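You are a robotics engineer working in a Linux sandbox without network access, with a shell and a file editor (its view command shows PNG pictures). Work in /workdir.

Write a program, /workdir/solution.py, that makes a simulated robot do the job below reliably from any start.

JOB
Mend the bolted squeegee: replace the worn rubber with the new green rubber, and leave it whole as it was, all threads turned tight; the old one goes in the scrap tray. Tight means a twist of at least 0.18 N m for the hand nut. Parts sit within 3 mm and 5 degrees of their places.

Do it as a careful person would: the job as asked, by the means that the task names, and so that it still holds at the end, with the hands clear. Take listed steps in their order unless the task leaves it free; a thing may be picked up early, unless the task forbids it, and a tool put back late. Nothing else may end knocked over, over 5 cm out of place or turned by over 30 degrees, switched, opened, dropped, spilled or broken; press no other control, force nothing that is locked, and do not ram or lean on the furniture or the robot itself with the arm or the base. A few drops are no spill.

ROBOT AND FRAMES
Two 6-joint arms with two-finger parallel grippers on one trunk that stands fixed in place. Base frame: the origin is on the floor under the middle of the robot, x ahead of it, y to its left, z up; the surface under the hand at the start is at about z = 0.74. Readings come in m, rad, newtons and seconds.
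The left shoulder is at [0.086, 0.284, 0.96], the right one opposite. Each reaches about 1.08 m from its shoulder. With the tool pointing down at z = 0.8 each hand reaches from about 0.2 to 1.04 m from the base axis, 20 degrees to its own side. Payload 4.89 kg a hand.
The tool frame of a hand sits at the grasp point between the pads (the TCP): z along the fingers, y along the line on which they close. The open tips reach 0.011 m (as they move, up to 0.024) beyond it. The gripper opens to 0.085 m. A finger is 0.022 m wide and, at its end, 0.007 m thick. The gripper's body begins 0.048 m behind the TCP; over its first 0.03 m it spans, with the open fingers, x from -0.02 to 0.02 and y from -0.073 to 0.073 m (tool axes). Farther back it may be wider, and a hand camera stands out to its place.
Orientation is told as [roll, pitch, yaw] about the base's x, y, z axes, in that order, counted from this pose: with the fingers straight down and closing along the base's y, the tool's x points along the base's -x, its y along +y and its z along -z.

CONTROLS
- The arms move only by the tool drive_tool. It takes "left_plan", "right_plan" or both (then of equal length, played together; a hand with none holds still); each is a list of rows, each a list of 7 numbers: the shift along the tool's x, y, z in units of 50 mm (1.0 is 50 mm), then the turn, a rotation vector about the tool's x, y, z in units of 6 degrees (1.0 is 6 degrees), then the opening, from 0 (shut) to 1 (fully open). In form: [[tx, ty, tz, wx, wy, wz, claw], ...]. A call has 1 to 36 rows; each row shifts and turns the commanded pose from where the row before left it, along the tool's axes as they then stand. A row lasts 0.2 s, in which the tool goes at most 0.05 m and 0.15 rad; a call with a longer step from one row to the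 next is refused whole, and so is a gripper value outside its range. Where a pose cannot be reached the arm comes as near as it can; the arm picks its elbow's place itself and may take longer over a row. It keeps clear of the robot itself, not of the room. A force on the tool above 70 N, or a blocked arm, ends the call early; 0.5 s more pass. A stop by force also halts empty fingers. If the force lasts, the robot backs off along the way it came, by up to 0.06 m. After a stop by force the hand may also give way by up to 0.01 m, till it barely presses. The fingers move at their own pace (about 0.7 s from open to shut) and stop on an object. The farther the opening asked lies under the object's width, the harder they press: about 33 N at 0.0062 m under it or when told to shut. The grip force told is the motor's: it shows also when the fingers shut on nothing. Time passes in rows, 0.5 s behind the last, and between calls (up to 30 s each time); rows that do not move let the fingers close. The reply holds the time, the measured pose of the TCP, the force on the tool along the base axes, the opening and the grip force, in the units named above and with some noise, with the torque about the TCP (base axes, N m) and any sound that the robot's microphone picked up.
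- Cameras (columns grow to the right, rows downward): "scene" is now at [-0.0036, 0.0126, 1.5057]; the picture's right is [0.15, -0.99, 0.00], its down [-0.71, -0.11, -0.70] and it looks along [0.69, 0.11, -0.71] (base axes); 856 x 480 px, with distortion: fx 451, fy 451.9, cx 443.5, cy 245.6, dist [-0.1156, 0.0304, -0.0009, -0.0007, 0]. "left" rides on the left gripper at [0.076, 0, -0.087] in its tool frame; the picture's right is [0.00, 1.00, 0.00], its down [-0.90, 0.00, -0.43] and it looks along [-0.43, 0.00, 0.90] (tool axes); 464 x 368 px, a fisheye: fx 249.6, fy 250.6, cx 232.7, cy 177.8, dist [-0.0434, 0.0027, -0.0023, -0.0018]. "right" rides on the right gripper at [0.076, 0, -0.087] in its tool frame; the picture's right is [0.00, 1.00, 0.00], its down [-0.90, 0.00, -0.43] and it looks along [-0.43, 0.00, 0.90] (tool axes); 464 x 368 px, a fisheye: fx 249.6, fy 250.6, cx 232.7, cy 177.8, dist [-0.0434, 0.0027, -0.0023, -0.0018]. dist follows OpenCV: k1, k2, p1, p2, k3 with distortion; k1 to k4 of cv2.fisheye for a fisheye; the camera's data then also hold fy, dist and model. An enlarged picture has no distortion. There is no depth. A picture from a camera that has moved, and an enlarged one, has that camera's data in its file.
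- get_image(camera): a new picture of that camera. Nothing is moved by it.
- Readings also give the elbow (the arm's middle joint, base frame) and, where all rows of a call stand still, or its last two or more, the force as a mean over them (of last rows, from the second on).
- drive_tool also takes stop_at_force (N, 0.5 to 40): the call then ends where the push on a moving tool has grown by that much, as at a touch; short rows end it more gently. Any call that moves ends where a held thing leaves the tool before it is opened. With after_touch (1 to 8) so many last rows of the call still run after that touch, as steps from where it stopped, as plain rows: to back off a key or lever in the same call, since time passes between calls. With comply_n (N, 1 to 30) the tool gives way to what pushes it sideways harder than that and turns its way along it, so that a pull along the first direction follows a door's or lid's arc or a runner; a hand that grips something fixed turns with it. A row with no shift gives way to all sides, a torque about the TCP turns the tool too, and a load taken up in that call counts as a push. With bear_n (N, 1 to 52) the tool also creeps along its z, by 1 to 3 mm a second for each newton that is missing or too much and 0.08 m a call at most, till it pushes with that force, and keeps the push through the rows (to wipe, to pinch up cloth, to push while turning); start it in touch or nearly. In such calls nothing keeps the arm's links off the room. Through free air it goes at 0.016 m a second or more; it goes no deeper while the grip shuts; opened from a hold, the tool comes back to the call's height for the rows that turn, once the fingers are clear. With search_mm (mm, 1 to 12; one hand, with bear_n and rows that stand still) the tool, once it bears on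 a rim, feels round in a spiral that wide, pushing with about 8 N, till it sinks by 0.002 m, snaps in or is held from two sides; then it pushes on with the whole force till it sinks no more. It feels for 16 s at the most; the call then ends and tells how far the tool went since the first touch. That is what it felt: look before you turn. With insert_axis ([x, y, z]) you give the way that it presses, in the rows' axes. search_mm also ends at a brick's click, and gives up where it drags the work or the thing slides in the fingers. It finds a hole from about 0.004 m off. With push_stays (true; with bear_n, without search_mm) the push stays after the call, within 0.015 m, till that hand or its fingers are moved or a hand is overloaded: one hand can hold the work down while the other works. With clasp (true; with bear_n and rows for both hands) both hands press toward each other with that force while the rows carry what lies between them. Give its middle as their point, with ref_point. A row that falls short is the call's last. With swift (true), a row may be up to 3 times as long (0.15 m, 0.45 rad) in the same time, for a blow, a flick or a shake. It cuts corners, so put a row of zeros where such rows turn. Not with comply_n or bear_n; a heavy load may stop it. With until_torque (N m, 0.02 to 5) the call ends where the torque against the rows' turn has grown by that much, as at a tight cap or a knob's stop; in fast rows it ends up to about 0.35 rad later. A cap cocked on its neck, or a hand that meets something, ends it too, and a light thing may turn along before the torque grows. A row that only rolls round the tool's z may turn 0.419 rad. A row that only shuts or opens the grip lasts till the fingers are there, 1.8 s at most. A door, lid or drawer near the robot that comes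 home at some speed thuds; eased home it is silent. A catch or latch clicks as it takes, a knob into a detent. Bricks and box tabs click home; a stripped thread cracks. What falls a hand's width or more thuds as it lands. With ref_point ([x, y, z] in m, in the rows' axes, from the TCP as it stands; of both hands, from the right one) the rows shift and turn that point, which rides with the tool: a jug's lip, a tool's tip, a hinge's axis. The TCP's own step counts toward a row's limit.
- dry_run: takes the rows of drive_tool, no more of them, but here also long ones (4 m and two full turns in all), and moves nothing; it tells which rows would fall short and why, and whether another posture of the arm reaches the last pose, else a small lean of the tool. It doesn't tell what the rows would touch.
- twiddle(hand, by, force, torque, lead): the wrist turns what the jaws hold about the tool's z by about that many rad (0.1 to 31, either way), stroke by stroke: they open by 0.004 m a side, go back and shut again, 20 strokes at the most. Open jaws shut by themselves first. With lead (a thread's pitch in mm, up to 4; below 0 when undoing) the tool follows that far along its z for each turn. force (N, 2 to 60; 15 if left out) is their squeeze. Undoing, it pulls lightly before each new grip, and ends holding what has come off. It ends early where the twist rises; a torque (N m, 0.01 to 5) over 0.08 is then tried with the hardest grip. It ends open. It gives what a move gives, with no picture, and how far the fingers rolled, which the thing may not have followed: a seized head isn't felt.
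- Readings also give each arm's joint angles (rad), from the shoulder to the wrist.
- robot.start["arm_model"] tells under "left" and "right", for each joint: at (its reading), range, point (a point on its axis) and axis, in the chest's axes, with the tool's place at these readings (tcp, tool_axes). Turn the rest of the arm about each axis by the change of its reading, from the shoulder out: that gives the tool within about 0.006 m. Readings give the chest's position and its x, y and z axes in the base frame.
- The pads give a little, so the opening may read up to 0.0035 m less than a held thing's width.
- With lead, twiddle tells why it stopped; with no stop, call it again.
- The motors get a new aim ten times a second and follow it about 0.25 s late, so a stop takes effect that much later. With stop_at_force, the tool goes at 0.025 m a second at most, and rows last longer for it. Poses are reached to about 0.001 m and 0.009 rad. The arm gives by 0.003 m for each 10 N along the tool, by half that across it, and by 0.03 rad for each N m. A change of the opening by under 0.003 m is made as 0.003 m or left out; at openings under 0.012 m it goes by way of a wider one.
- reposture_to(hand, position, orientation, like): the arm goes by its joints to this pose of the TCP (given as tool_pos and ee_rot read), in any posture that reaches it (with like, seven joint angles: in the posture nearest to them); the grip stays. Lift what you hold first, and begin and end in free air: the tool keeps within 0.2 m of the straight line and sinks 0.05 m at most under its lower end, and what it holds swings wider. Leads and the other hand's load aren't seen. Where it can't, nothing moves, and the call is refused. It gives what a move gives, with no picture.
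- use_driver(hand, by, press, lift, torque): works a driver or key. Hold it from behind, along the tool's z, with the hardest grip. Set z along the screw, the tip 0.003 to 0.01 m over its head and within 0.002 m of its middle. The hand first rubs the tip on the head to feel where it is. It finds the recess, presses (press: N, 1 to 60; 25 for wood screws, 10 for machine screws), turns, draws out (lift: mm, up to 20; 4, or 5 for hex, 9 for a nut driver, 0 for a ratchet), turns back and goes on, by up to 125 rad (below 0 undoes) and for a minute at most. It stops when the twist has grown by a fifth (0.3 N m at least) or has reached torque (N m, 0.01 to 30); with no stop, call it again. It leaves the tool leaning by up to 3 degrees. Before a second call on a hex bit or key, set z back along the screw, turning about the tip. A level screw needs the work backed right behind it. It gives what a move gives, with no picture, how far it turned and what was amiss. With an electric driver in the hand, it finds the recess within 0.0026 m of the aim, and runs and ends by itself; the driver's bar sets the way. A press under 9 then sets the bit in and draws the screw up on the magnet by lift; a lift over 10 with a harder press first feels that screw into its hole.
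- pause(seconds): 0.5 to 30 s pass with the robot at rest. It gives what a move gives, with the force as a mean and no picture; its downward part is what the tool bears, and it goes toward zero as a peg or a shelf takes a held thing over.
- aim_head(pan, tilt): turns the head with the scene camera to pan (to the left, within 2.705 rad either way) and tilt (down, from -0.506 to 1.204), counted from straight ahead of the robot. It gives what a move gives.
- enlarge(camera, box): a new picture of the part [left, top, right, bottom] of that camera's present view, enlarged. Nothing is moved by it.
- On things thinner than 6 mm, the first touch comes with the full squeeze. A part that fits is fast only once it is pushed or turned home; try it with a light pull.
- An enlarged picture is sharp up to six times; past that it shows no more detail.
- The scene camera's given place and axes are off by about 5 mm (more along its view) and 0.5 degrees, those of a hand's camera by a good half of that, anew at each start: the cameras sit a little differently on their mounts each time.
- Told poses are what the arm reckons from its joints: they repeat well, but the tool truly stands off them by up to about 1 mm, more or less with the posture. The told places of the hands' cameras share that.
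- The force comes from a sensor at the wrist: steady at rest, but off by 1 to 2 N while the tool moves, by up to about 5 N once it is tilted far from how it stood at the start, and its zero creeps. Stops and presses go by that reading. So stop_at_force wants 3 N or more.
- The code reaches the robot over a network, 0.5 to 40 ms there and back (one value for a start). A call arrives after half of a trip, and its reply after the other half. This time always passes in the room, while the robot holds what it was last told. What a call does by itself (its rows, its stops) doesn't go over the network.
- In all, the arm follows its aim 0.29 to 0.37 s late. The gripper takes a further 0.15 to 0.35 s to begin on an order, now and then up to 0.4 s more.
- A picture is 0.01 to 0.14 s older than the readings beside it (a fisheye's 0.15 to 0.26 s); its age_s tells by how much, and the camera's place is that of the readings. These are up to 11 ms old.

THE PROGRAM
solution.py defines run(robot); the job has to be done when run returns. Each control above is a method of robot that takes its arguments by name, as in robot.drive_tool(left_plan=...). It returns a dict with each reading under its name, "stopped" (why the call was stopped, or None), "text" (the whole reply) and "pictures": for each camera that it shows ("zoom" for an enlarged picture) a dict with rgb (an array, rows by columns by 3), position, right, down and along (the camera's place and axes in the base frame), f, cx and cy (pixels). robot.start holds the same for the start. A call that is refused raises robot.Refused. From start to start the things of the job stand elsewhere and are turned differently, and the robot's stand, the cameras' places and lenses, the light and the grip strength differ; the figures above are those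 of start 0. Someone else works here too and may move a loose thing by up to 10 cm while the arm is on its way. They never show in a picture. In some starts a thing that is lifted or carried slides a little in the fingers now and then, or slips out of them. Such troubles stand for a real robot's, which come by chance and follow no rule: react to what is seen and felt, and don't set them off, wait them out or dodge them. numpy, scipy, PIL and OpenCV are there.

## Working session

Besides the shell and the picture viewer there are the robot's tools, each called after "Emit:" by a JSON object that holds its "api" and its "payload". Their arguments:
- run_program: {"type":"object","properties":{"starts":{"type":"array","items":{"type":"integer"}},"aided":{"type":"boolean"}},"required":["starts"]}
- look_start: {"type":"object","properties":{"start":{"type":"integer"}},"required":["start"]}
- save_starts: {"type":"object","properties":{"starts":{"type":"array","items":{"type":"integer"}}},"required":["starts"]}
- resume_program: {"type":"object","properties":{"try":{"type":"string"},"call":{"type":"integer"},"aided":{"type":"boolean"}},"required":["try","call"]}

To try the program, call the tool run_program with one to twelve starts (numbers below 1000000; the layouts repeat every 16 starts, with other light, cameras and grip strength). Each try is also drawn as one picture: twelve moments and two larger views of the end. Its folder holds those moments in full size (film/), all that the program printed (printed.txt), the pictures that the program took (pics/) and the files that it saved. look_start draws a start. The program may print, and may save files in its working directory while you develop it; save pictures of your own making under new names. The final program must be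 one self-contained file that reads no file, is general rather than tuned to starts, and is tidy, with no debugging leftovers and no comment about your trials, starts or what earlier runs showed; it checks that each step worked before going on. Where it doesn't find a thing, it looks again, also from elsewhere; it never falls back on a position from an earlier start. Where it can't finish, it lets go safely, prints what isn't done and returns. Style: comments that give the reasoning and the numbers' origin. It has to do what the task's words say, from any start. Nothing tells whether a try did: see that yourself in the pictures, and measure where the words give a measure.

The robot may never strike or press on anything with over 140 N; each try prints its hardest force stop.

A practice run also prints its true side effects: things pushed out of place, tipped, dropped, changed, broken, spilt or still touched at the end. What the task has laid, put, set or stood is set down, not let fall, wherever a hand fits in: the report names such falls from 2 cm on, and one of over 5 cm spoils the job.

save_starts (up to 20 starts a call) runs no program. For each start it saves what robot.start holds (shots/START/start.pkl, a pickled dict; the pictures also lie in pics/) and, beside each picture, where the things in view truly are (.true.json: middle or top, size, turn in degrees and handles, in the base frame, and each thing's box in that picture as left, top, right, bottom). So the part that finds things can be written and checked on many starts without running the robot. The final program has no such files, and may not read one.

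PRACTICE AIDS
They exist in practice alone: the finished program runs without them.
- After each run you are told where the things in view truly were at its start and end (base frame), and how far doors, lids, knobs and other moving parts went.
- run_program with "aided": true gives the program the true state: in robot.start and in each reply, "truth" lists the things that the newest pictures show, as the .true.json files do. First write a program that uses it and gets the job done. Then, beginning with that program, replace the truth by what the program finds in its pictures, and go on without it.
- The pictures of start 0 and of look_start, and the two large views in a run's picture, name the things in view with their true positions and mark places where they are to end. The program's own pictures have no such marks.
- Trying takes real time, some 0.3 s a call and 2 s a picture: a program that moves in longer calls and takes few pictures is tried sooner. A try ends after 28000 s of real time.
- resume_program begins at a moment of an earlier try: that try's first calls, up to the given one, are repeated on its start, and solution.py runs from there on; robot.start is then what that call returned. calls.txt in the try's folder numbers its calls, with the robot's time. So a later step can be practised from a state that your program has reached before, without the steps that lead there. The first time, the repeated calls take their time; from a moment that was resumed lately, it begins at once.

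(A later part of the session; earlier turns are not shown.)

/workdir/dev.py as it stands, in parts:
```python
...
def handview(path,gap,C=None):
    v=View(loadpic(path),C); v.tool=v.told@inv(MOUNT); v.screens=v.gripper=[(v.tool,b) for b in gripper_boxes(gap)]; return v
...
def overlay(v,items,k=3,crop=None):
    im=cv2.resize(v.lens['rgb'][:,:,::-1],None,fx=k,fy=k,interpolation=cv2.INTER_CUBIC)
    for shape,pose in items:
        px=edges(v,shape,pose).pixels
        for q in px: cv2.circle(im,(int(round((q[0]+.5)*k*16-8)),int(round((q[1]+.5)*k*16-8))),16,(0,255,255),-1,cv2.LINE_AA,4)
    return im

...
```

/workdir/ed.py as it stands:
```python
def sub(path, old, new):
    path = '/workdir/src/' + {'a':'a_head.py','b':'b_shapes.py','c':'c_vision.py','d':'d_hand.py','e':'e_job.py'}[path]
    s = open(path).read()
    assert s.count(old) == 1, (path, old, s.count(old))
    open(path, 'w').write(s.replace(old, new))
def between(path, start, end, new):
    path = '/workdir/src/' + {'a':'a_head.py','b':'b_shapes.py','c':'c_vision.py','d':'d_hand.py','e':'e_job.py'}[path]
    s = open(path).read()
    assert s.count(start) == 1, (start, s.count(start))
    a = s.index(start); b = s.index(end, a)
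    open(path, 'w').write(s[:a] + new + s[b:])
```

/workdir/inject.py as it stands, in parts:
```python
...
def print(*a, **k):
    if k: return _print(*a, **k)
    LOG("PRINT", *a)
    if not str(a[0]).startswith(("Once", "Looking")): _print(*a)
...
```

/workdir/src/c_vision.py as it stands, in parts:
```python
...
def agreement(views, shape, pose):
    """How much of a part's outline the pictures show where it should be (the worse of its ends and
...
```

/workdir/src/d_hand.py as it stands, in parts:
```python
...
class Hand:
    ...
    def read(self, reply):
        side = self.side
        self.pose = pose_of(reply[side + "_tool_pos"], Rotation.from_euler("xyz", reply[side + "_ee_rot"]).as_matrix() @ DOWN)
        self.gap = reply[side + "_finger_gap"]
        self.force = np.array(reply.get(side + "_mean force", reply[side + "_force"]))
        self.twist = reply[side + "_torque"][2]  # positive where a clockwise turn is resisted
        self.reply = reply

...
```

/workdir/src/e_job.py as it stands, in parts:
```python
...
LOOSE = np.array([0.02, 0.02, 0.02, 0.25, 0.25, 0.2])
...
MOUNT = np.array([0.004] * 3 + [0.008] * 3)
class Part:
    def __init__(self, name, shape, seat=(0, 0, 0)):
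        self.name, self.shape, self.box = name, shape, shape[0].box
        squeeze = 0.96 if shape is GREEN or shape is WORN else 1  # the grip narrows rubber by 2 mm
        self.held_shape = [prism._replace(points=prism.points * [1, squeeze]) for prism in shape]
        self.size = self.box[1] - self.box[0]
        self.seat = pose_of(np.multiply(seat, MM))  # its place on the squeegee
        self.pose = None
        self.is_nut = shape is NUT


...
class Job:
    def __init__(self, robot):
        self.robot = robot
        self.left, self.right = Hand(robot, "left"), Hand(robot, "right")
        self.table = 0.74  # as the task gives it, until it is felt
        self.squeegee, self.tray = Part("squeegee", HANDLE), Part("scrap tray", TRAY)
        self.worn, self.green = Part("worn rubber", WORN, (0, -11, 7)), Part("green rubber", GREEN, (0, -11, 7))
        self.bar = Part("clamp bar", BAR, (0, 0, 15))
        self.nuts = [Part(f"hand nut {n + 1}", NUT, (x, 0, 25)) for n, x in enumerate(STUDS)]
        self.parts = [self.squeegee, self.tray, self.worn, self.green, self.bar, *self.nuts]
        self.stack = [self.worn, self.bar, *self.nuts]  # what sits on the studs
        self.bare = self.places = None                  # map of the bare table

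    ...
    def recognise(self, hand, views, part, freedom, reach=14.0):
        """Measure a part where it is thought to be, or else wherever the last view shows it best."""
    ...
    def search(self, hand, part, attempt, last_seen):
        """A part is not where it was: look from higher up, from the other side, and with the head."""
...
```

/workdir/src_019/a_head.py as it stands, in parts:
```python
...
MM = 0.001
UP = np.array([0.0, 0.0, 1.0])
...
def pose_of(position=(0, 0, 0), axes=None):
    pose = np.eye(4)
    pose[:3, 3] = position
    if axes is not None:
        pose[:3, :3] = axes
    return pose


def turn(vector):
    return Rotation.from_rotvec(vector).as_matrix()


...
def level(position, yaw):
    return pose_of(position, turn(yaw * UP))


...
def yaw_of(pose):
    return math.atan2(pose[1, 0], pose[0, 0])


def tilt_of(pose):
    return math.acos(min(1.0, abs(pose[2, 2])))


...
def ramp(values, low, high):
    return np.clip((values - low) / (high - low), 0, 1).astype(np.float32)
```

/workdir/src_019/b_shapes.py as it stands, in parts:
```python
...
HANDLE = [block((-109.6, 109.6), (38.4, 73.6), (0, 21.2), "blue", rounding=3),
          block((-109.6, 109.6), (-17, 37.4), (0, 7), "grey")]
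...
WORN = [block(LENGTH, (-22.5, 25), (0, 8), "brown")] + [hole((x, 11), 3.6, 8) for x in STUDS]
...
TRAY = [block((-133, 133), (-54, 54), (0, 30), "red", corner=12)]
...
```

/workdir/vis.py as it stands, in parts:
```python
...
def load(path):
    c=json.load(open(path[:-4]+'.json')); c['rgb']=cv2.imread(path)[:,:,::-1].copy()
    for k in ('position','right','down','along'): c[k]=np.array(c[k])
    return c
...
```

View /workdir/tmp/m.png

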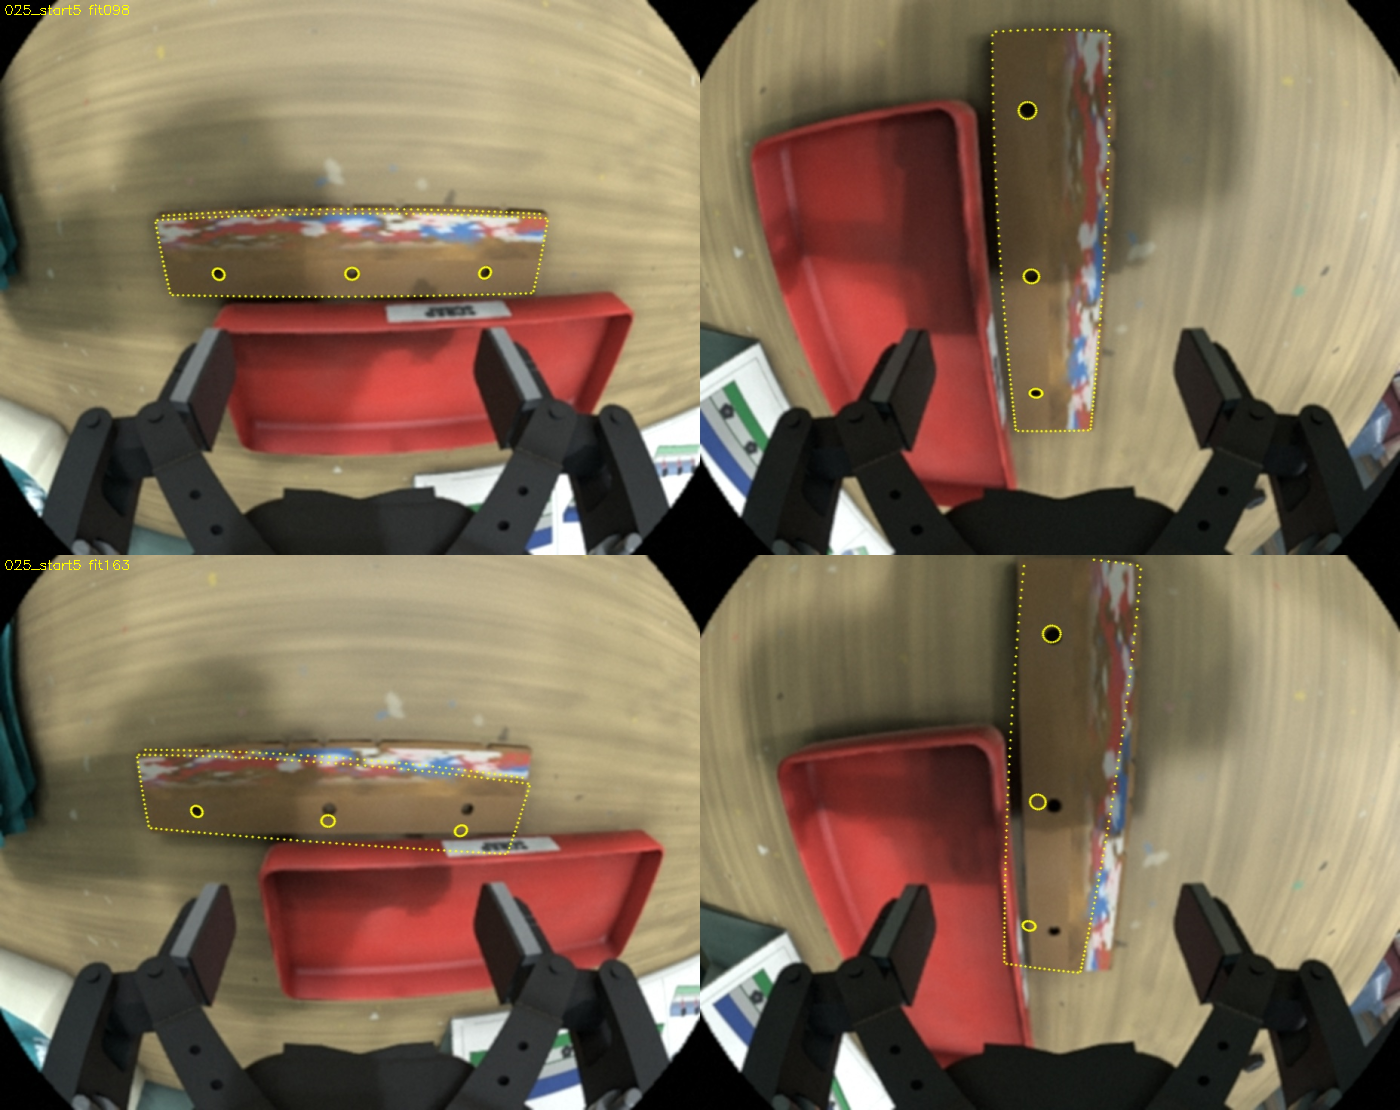

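```bash
cd /workdir && cat > t16.py <<'E'
from dev import *
import re
cases={5:None,7:None,8:None,12:None,14:None}
ims=[]
for s in cases:
    d=f'runs/025_start{s}'
    fs=sorted(glob.glob(d+'/pics/*_right.png'),key=lambda f:int(os.path.basename(f).split('_')[0]))
    print(s,len(fs),[os.path.basename(f)[:3] for f in fs[-22:]])
    row=[]
    for f in fs[-2:]:
        v=handview(f,0.085)
        row+= [v.lens['rgb'][:,:,::-1], cv2.cvtColor((v.maps['brown']*255).astype(np.uint8),cv2.COLOR_GRAY2BGR)]
    ims.append(np.hstack(row))
cv2.imwrite('tmp/m.png',np.vstack(ims))
E
python t16.py
```

```text
5 44 ['422', '431', '434', '439', '449', '452', '456', '459', '463', '467', '470', '473', '481', '484', '492', '495', '503', '506', '514', '518', '527', '530']
7 60 ['472', '480', '483', '489', '497', '500', '504', '507', '510', '514', '517', '520', '530', '533', '541', '544', '552', '555', '564', '567', '575', '578']
8 72 ['501', '515', '518', '523', '532', '535', '539', '542', '545', '549', '552', '555', '563', '566', '575', '578', '586', '589', '597', '600', '610', '613']
12 64 ['502', '515', '518', '524', '531', '534', '538', '541', '544', '548', '551', '555', '563', '566', '575', '578', '586', '589', '597', '600', '608', '611']
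14 68 ['532', '535', '545', '548', '558', '561', '565', '568', '572', '576', '579', '582', '591', '594', '602', '605', '613', '616', '624', '627', '635', '638']
```

View /workdir/tmp/m.png

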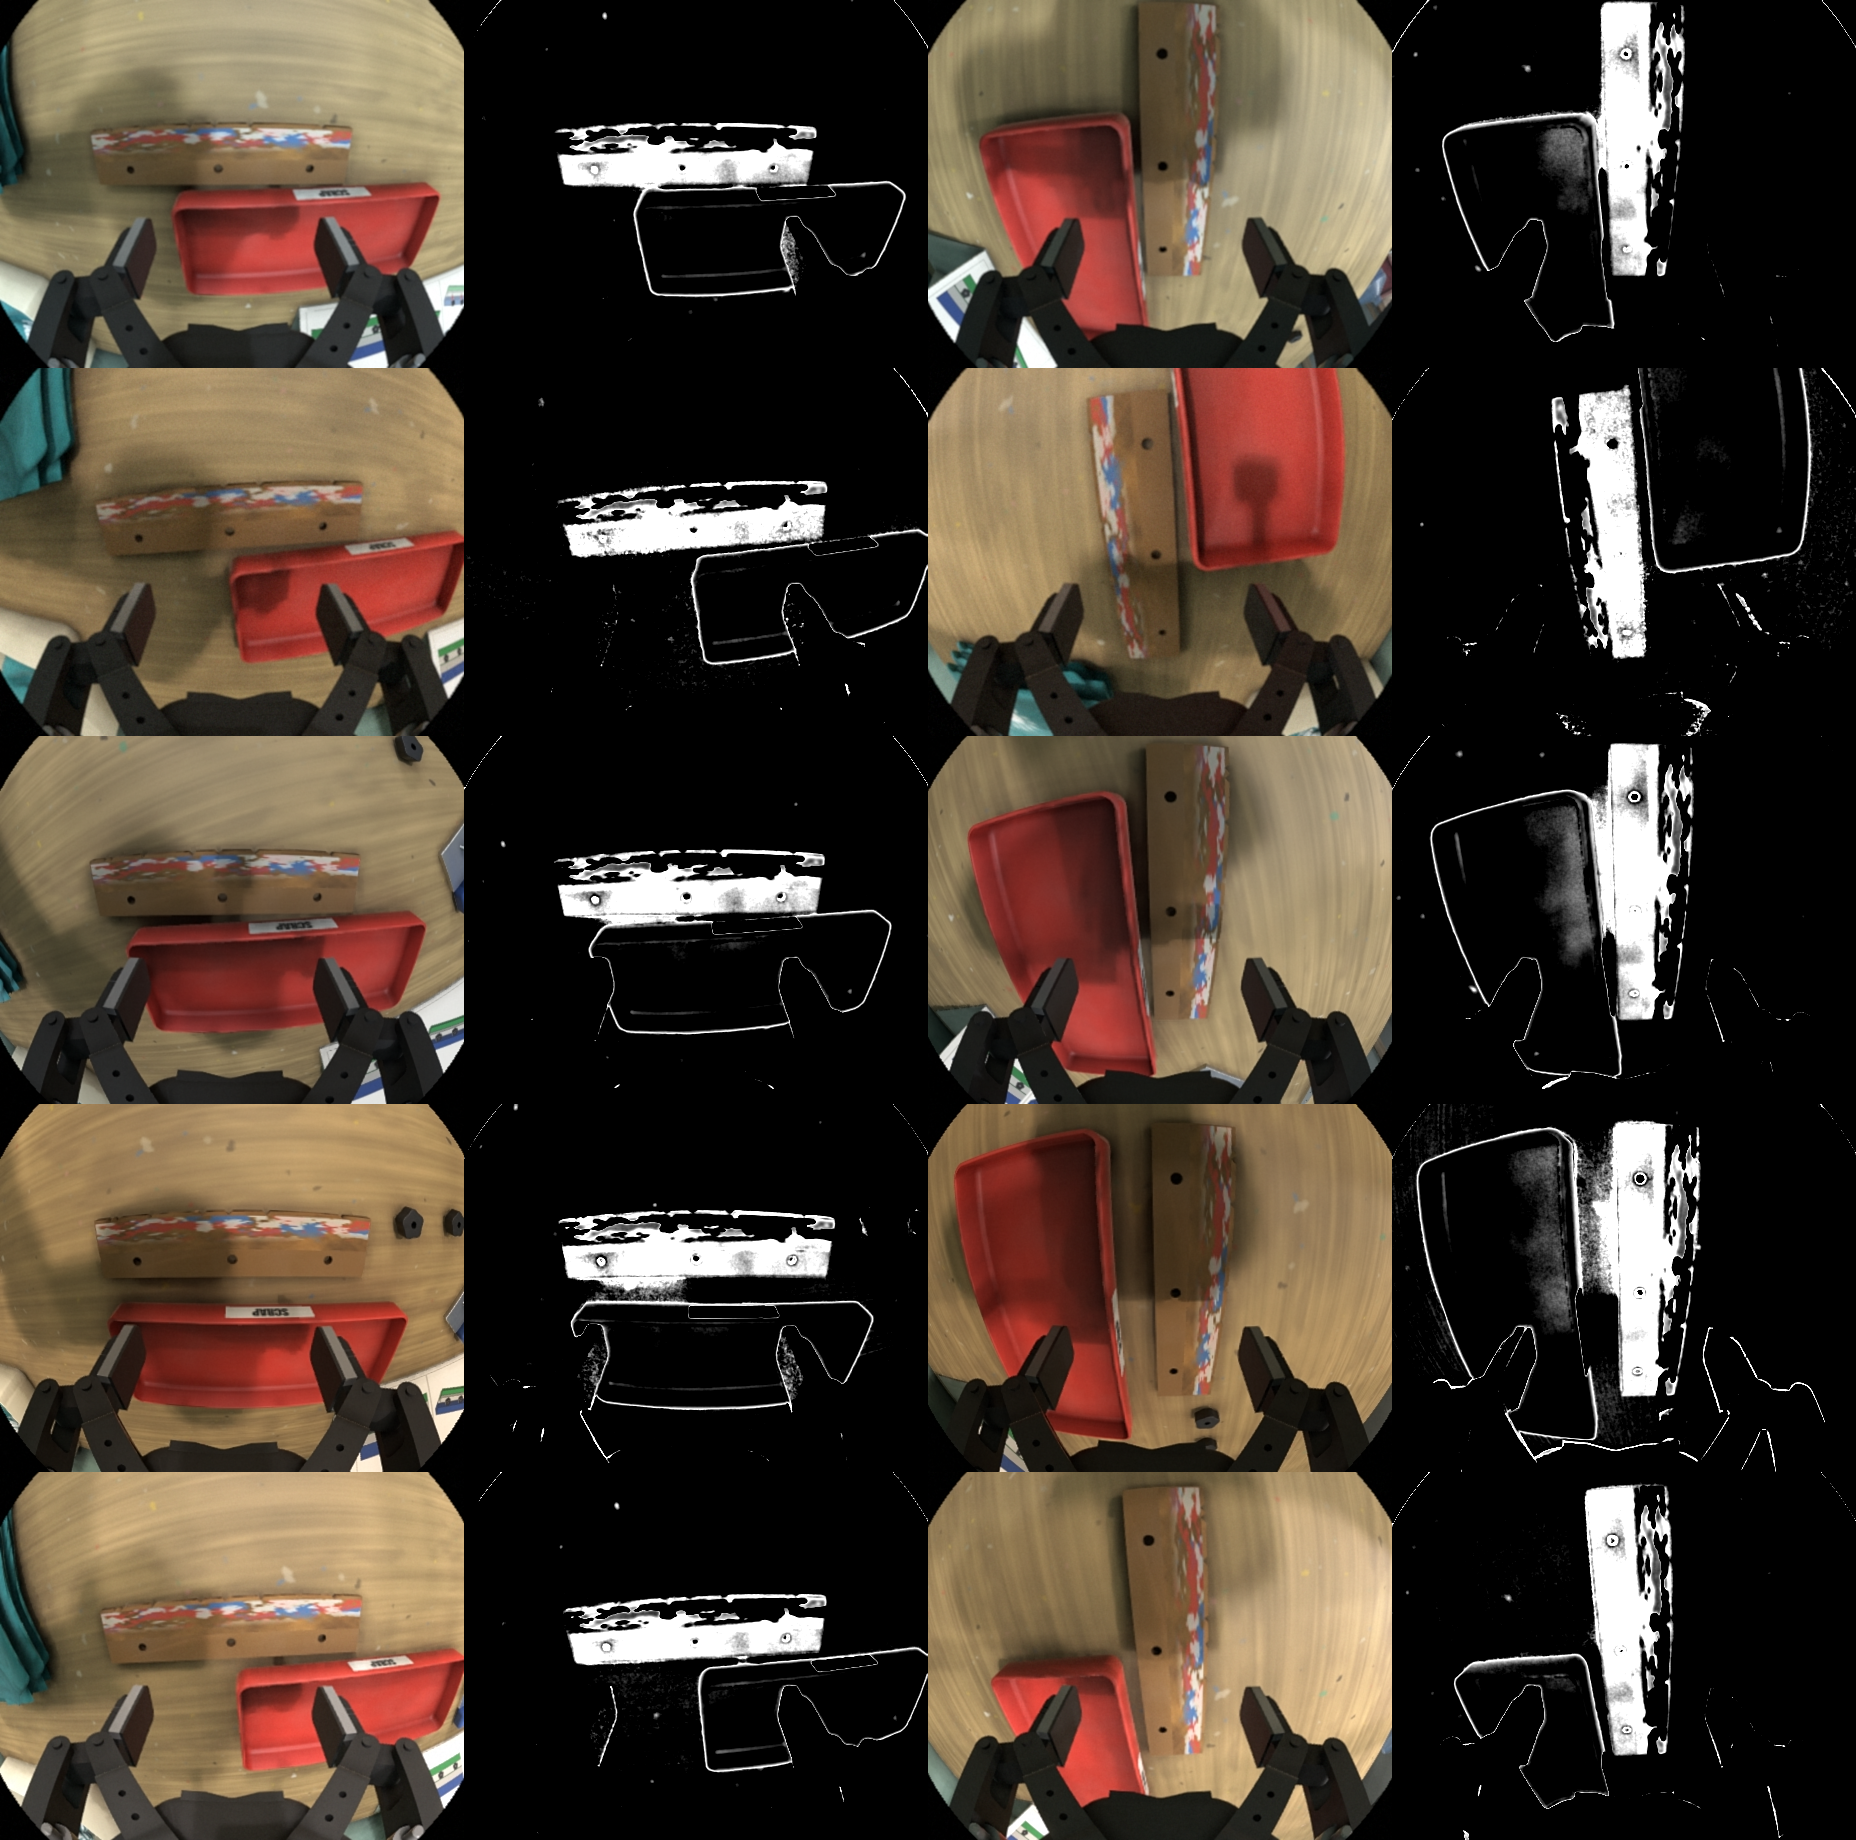

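```bash
cd /workdir && cat runs/025_start5/pics/530_right.json | head -c 900; echo; ls runs/025_start5 | grep -v fit; cat > t17.py <<'E'
# collect inspect pairs of the right camera (worn rubber)
from dev import *
import re,pickle
pairs=[]
for d in sorted(glob.glob('runs/02[0-5]_start*')):
    if not os.path.exists(d+'/debug.txt'): continue
    txt=open(d+'/debug.txt').read()
    ms=re.findall(r'mount \[(.*?)\] \[(.*?)\] \[(.*?)\]',txt)
    if len(ms)<2: continue
    m=[np.array(x.split(),float) for x in ms[1]]
    C=pose_of(m[1]*MM,turn(np.radians(m[2])))
    table=float(re.search(r'table (\S+)',txt).group(1))
    fs=sorted(glob.glob(d+'/pics/*_right.png'),key=lambda f:int(os.path.basename(f).split('_')[0]))
    tools=[]
    for f in fs:
        c=json.load(open(f[:-4]+'.json'))
        tools.append(pose_of(c['position'],np.array([c[k] for k in('right','down','along')]).T)@inv(MOUNT))
    for i in range(9,len(fs)-1):
        a,b=tools[i],tools[i+1]
        if norm(a[:2,3]-b[:2,3])<0.004 and abs(a[2,3]-b[2,3]-0.025)<0.003 and abs(a[:3,0]@b[:3,0])<0.3:
            pairs.append((fs[i],fs[i+1],C,table,level(b[:3,3]-0.075*UP,yaw_of(b))))
print(len(pairs)); pickle.dump(pairs,open('tmp/pairs_right.pkl','wb'))
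import collections; print(collections.Counter(p[0].split('/')[1] for p in pairs).most_common(25))
E
python t17.py; nproc
```

```text
{"position": [0.7627, -0.2804, 0.902], "right": [-1.0, 0.0018, -0.0025], "down": [0.0004, 0.9013, 0.4333], "along": [0.003, 0.4333, -0.9013], "f": 249.6, "cx": 232.7, "cy": 177.8, "fy": 250.6, "dist": [-0.0434, 0.0027, -0.0023, -0.0018], "model": "fisheye", "age_s": 0.21}
calls.txt
debug.txt
film
film.png
pics
printed.txt
solution.py
202
[('025_start8', 24), ('025_start14', 23), ('025_start12', 22), ('025_start7', 21), ('025_start0', 19), ('025_start3', 18), ('025_start5', 13), ('025_start2', 6), ('024_start10', 4), ('021_start34', 3), ('025_start15', 3), ('020_start20', 2), ('020_start21', 2), ('020_start22', 2), ('020_start23', 2), ('020_start25', 2), ('020_start26', 2), ('020_start27', 2), ('020_start28', 2), ('020_start29', 2), ('020_start30', 2), ('020_start31', 2), ('021_start32', 2), ('021_start33', 2), ('021_start35', 2)]
2
```

```bash
cd /workdir && cat > t18.py <<'E'
from dev import *
import pickle,sys,time
from multiprocessing import Pool
pairs=pickle.load(open('tmp/pairs_right.pkl','rb'))
cv2.setNumThreads(1)
class H: mount_error=1
def one(p):
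    f1,f2,C,table,guess=p
    job=Job.__new__(Job); job.table=table
    job.squeegee,job.tray=Part("squeegee",HANDLE),Part("scrap tray",TRAY)
    job.squeegee.pose=level([3,3,table],0)
    w=job.worn=Part("worn rubber",WORN); job.parts=[w]; job.stack=[]
    views=[handview(f,0.085,C) for f in (f1,f2)]
    w.pose=level([*guess[:2,3],table+0.015],yaw_of(guess))
    ok=job.recognise(H,views,w,LOOSE,30.0)
    sh=agreement(views,w.shape,w.pose)[0] if ok else 0
    return ok,sh,w.pose
sel=[p for i,p in enumerate(pairs) if i%2==0]
with Pool(2) as P: R=P.map(one,sel)
pickle.dump((sel,R),open(sys.argv[1],'wb'))
import collections
c=collections.defaultdict(list)
for p,r in zip(sel,R): c[p[0].split('/')[1]].append(int(r[1]*10) if r[0] else '-')
print(' '.join(k[1:].replace('_start','.')+':'+''.join(map(lambda x:str(min(x,9)) if x!='-' else x,v)) for k,v in c.items()))
print(sum(r[0] for r in R),len(R),np.mean([r[1] for r in R if r[0]]))
E
time OMP_NUM_THREADS=1 OPENBLAS_NUM_THREADS=1 python t18.py tmp/r0.pkl
```

```text
multiprocessing.pool.RemoteTraceback: 
"""
Traceback (most recent call last):
  File "/workdir/t18.py", line 15, in one
    ok=job.recognise(H,views,w,LOOSE,30.0)
  File "solution", line 709, in recognise
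  File "solution", line 706, in measured
  File "solution", line 691, in measure
  File "solution", line 375, in fit
ValueError: all the input arrays must have same number of dimensions, but the array at index 0 has 1 dimension(s) and the array at index 1 has 2 dimension(s)
"""

The above exception was the direct cause of the following exception:

Traceback (most recent call last):
  File "/workdir/t18.py", line 19, in <module>
    with Pool(2) as P: R=P.map(one,sel)
                         ~~~~~^^^^^^^^^
ValueError: all the input arrays must have same number of dimensions, but the array at index 0 has 1 dimension(s) and the array at index 1 has 2 dimension(s)

real	0m0.542s
user	0m0.589s
sys	0m0.106s
```

```bash
cd /workdir && sed -i 's/MOUNT/CAM/g' dev.py t17.py && time OMP_NUM_THREADS=1 OPENBLAS_NUM_THREADS=1 python t18.py tmp/r0.pkl
```

```text
20.20:9 20.21:9 20.22:8 20.23:8 20.24:9 20.25:9 20.26:9 20.27:8 20.28:9 20.29:7 20.30:9 20.31:9 21.32:9 21.33:9 21.34:9 21.35:8 21.36:9 21.37:9 21.38:9 21.39:8 21.40:8 21.41:9 21.43:8 24.10:89 25.0:777776-88 25.10:9 25.12:9888888---- 25.13:8 25.14:999---99---- 25.15:9 25.2:999 25.3:898888889 25.5:989---- 25.7:787877---- 25.8:89988788----
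77 101 0.8667694446939099
real	0m36.074s
user	1m8.680s
sys	0m0.706s
```

```bash
cd /workdir && rm -rf src_021 && cp -r src src_021 && python - <<'E'
from ed import *
between('c','''        self.maps = {"blue": blue''','''        # A fisheye's picture''','''        wood = 1 - ramp(np.hypot(a, b), 0.08, 0.16)
        # The tray's blurred outline, red mixed with wood, looks brown too.  The old rubber has a band of paint
        # stains, up to 25 px wide, between its brown top and its brown edge; the red ones are under 11 px wide.
        tray = cv2.dilate(cv2.morphologyEx(ramp(a, 0.4, 0.6), cv2.MORPH_OPEN, np.ones((11, 11))), np.ones((7, 7)))
        brown = ramp(a - b, 0.06, 0.17) * (1 - red) * (1 - tray)
        brown = np.maximum(brown, cv2.morphologyEx(brown, cv2.MORPH_CLOSE, np.ones((25, 25))) * (1 - wood) * (1 - tray))
        self.maps = {"blue": blue, "green": green, "red": red, "cool": cool, "grey": cool * (1 - blue), "wood": wood,
                     "dark": cool * (1 - blue) * ramp(-light, 0.05, 0.4), "brown": brown}
''')
E
python t16.py >/dev/null; time OMP_NUM_THREADS=1 OPENBLAS_NUM_THREADS=1 python t18.py tmp/r1.pkl; python -c "
import cv2; im=cv2.imread('tmp/m.png'); cv2.imwrite('tmp/m.png',cv2.resize(im,None,fx=.65,fy=.65,interpolation=cv2.INTER_AREA))"
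```

```text
20.20:9 20.21:9 20.22:9 20.23:9 20.24:9 20.25:9 20.26:9 20.27:- 20.28:8 20.29:7 20.30:9 20.31:9 21.32:9 21.33:8 21.34:9 21.35:9 21.36:9 21.37:9 21.38:9 21.39:8 21.40:9 21.41:9 21.43:6 24.10:88 25.0:677677778 25.10:9 25.12:98898888889 25.13:9 25.14:999989999999 25.15:9 25.2:999 25.3:997788888 25.5:9998988 25.7:7777788877 25.8:988888898988
100 101 0.8674473364943406
real	0m43.965s
user	1m26.238s
sys	0m0.539s
```

View /workdir/tmp/m.png

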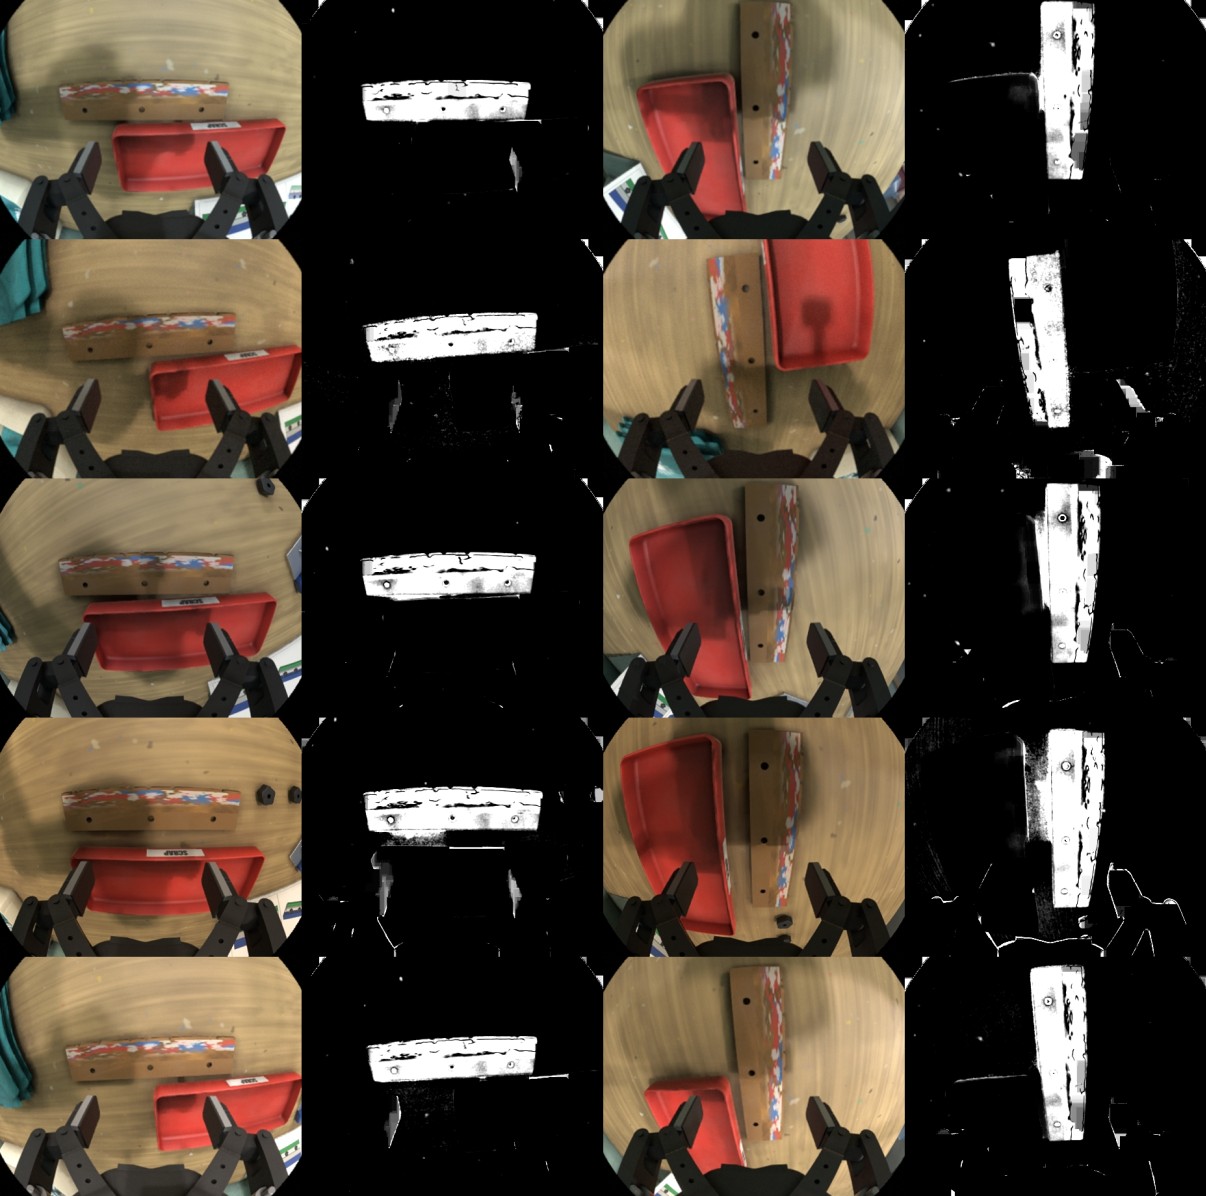

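```bash
cd /workdir && cat > t19.py <<'E'
from dev import *
import pickle,sys
sel,R=pickle.load(open(sys.argv[1],'rb'))
ims=[]
for p,r in zip(sel,R):
    if not r[0] or r[1]<0.7:
        print(p[0],r[:2],r[2][:3,3]*1000,np.degrees(tilt_of(r[2])))
        row=[]
        for f in p[:2]:
            v=handview(f,0.085,p[2])
            row+=[overlay(v,[(WORN,r[2])],1), cv2.cvtColor((v.maps['brown']*255).astype(np.uint8),cv2.COLOR_GRAY2BGR)]
        ims.append(np.hstack(row))
cv2.imwrite('tmp/m.png',np.vstack(ims[:4]))
E
python t19.py tmp/r1.pkl
```

```text
runs/020_start27/pics/290_right.png (False, 0) [ 909.12 -243.69  755.12] 0.0
runs/021_start43/pics/295_right.png (True, np.float64(0.671875)) [ 913.3  -244.42  743.83] 3.262114704135353
runs/025_start0/pics/332_right.png (True, np.float64(0.6875)) [ 770.94 -223.67  740.68] 4.634187736215538
runs/025_start0/pics/431_right.png (True, np.float64(0.65625)) [ 767.28 -266.16  740.4 ] 4.239448970564869
```

View /workdir/tmp/m.png

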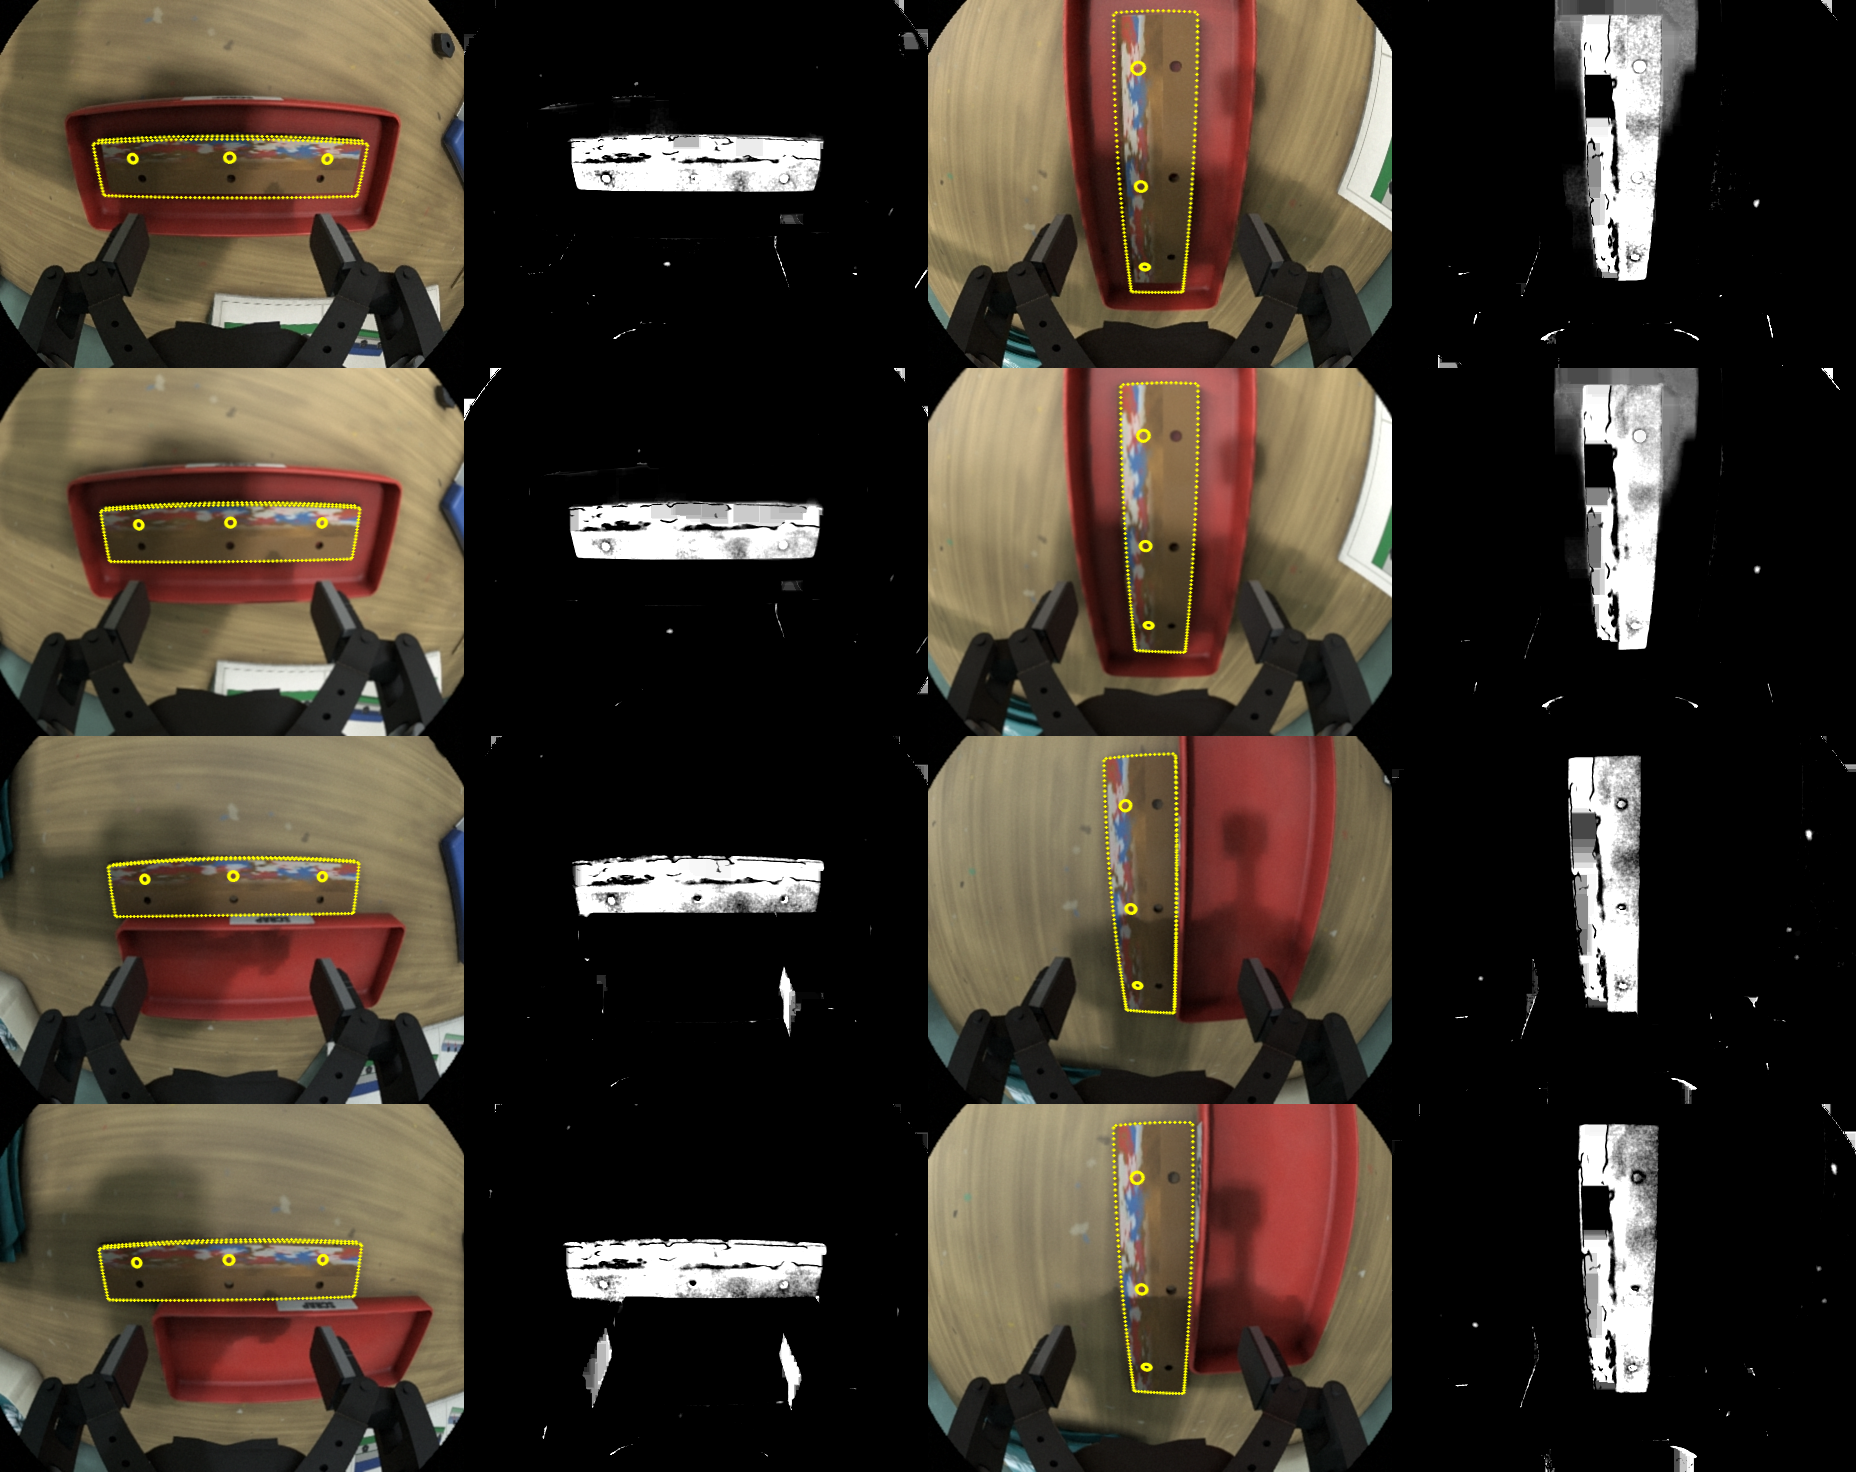

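```bash
cd /workdir && python - <<'E'
from ed import *
sub('c','cv2.morphologyEx(ramp(a, 0.4, 0.6), cv2.MORPH_OPEN, np.ones((11, 11)))','cv2.morphologyEx(ramp(a, 0.3, 0.45), cv2.MORPH_OPEN, np.ones((15, 15)))')
sub('c','the red ones are under 11 px wide','the red ones are under 15 px wide')
E
sed -i 's/if i%2==0/if i%2==int(sys.argv[2]) or "start27" in p[0] or "start43" in p[0]/' t18.py
export OMP_NUM_THREADS=1 OPENBLAS_NUM_THREADS=1; python t18.py tmp/r1.pkl 0;  python t18.py tmp/r2.pkl 1
```

```text
20.20:9 20.21:9 20.22:9 20.23:9 20.24:9 20.25:7 20.26:9 20.27:98 20.28:8 20.29:6 20.30:9 20.31:9 21.32:8 21.33:8 21.34:9 21.35:9 21.36:9 21.37:9 21.38:9 21.39:8 21.40:9 21.41:9 21.43:96 24.10:87 25.0:777676778 25.10:9 25.12:98898888889 25.13:9 25.14:999989999999 25.15:9 25.2:999 25.3:997788888 25.5:9998988 25.7:7777788877 25.8:988887889988
103 103 0.8614080450428281
20.20:9 20.21:- 20.22:6 20.23:7 20.25:8 20.26:9 20.27:98 20.28:9 20.29:9 20.30:9 20.31:9 21.32:9 21.33:9 21.34:88 21.35:8 21.36:6 21.37:- 21.38:- 21.39:- 21.41:8 21.43:96 24.10:99 25.0:9766676-87 25.10:7 25.12:89888888898 25.13:- 25.14:99999999899 25.15:97 25.2:997 25.3:967888888 25.5:999999 25.7:76777777877 25.8:888989999888
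97 103 0.8514786921077314
```

```bash
cd /workdir && sed -i 's/if not r\[0\] or r\[1\]<0.7/if not r[0]/' t19.py && python t19.py tmp/r2.pkl
```

```text
runs/020_start21/pics/291_right.png (False, 0) [ 833.58 -118.71  755.32] 0.0
runs/021_start37/pics/293_right.png (False, 0) [ 833.67 -118.89  755.32] 8.537736462515939e-07
runs/021_start38/pics/286_right.png (False, 0) [881.42 -67.96 754.52] 0.0
runs/021_start39/pics/288_right.png (False, 0) [ 981.69 -312.03  754.72] 0.0
runs/025_start0/pics/532_right.png (False, 0) [ 770.44 -310.97  755.22] 0.0
runs/025_start13/pics/395_right.png (False, 0) [ 853.65 -161.71  754.82] 0.0
```

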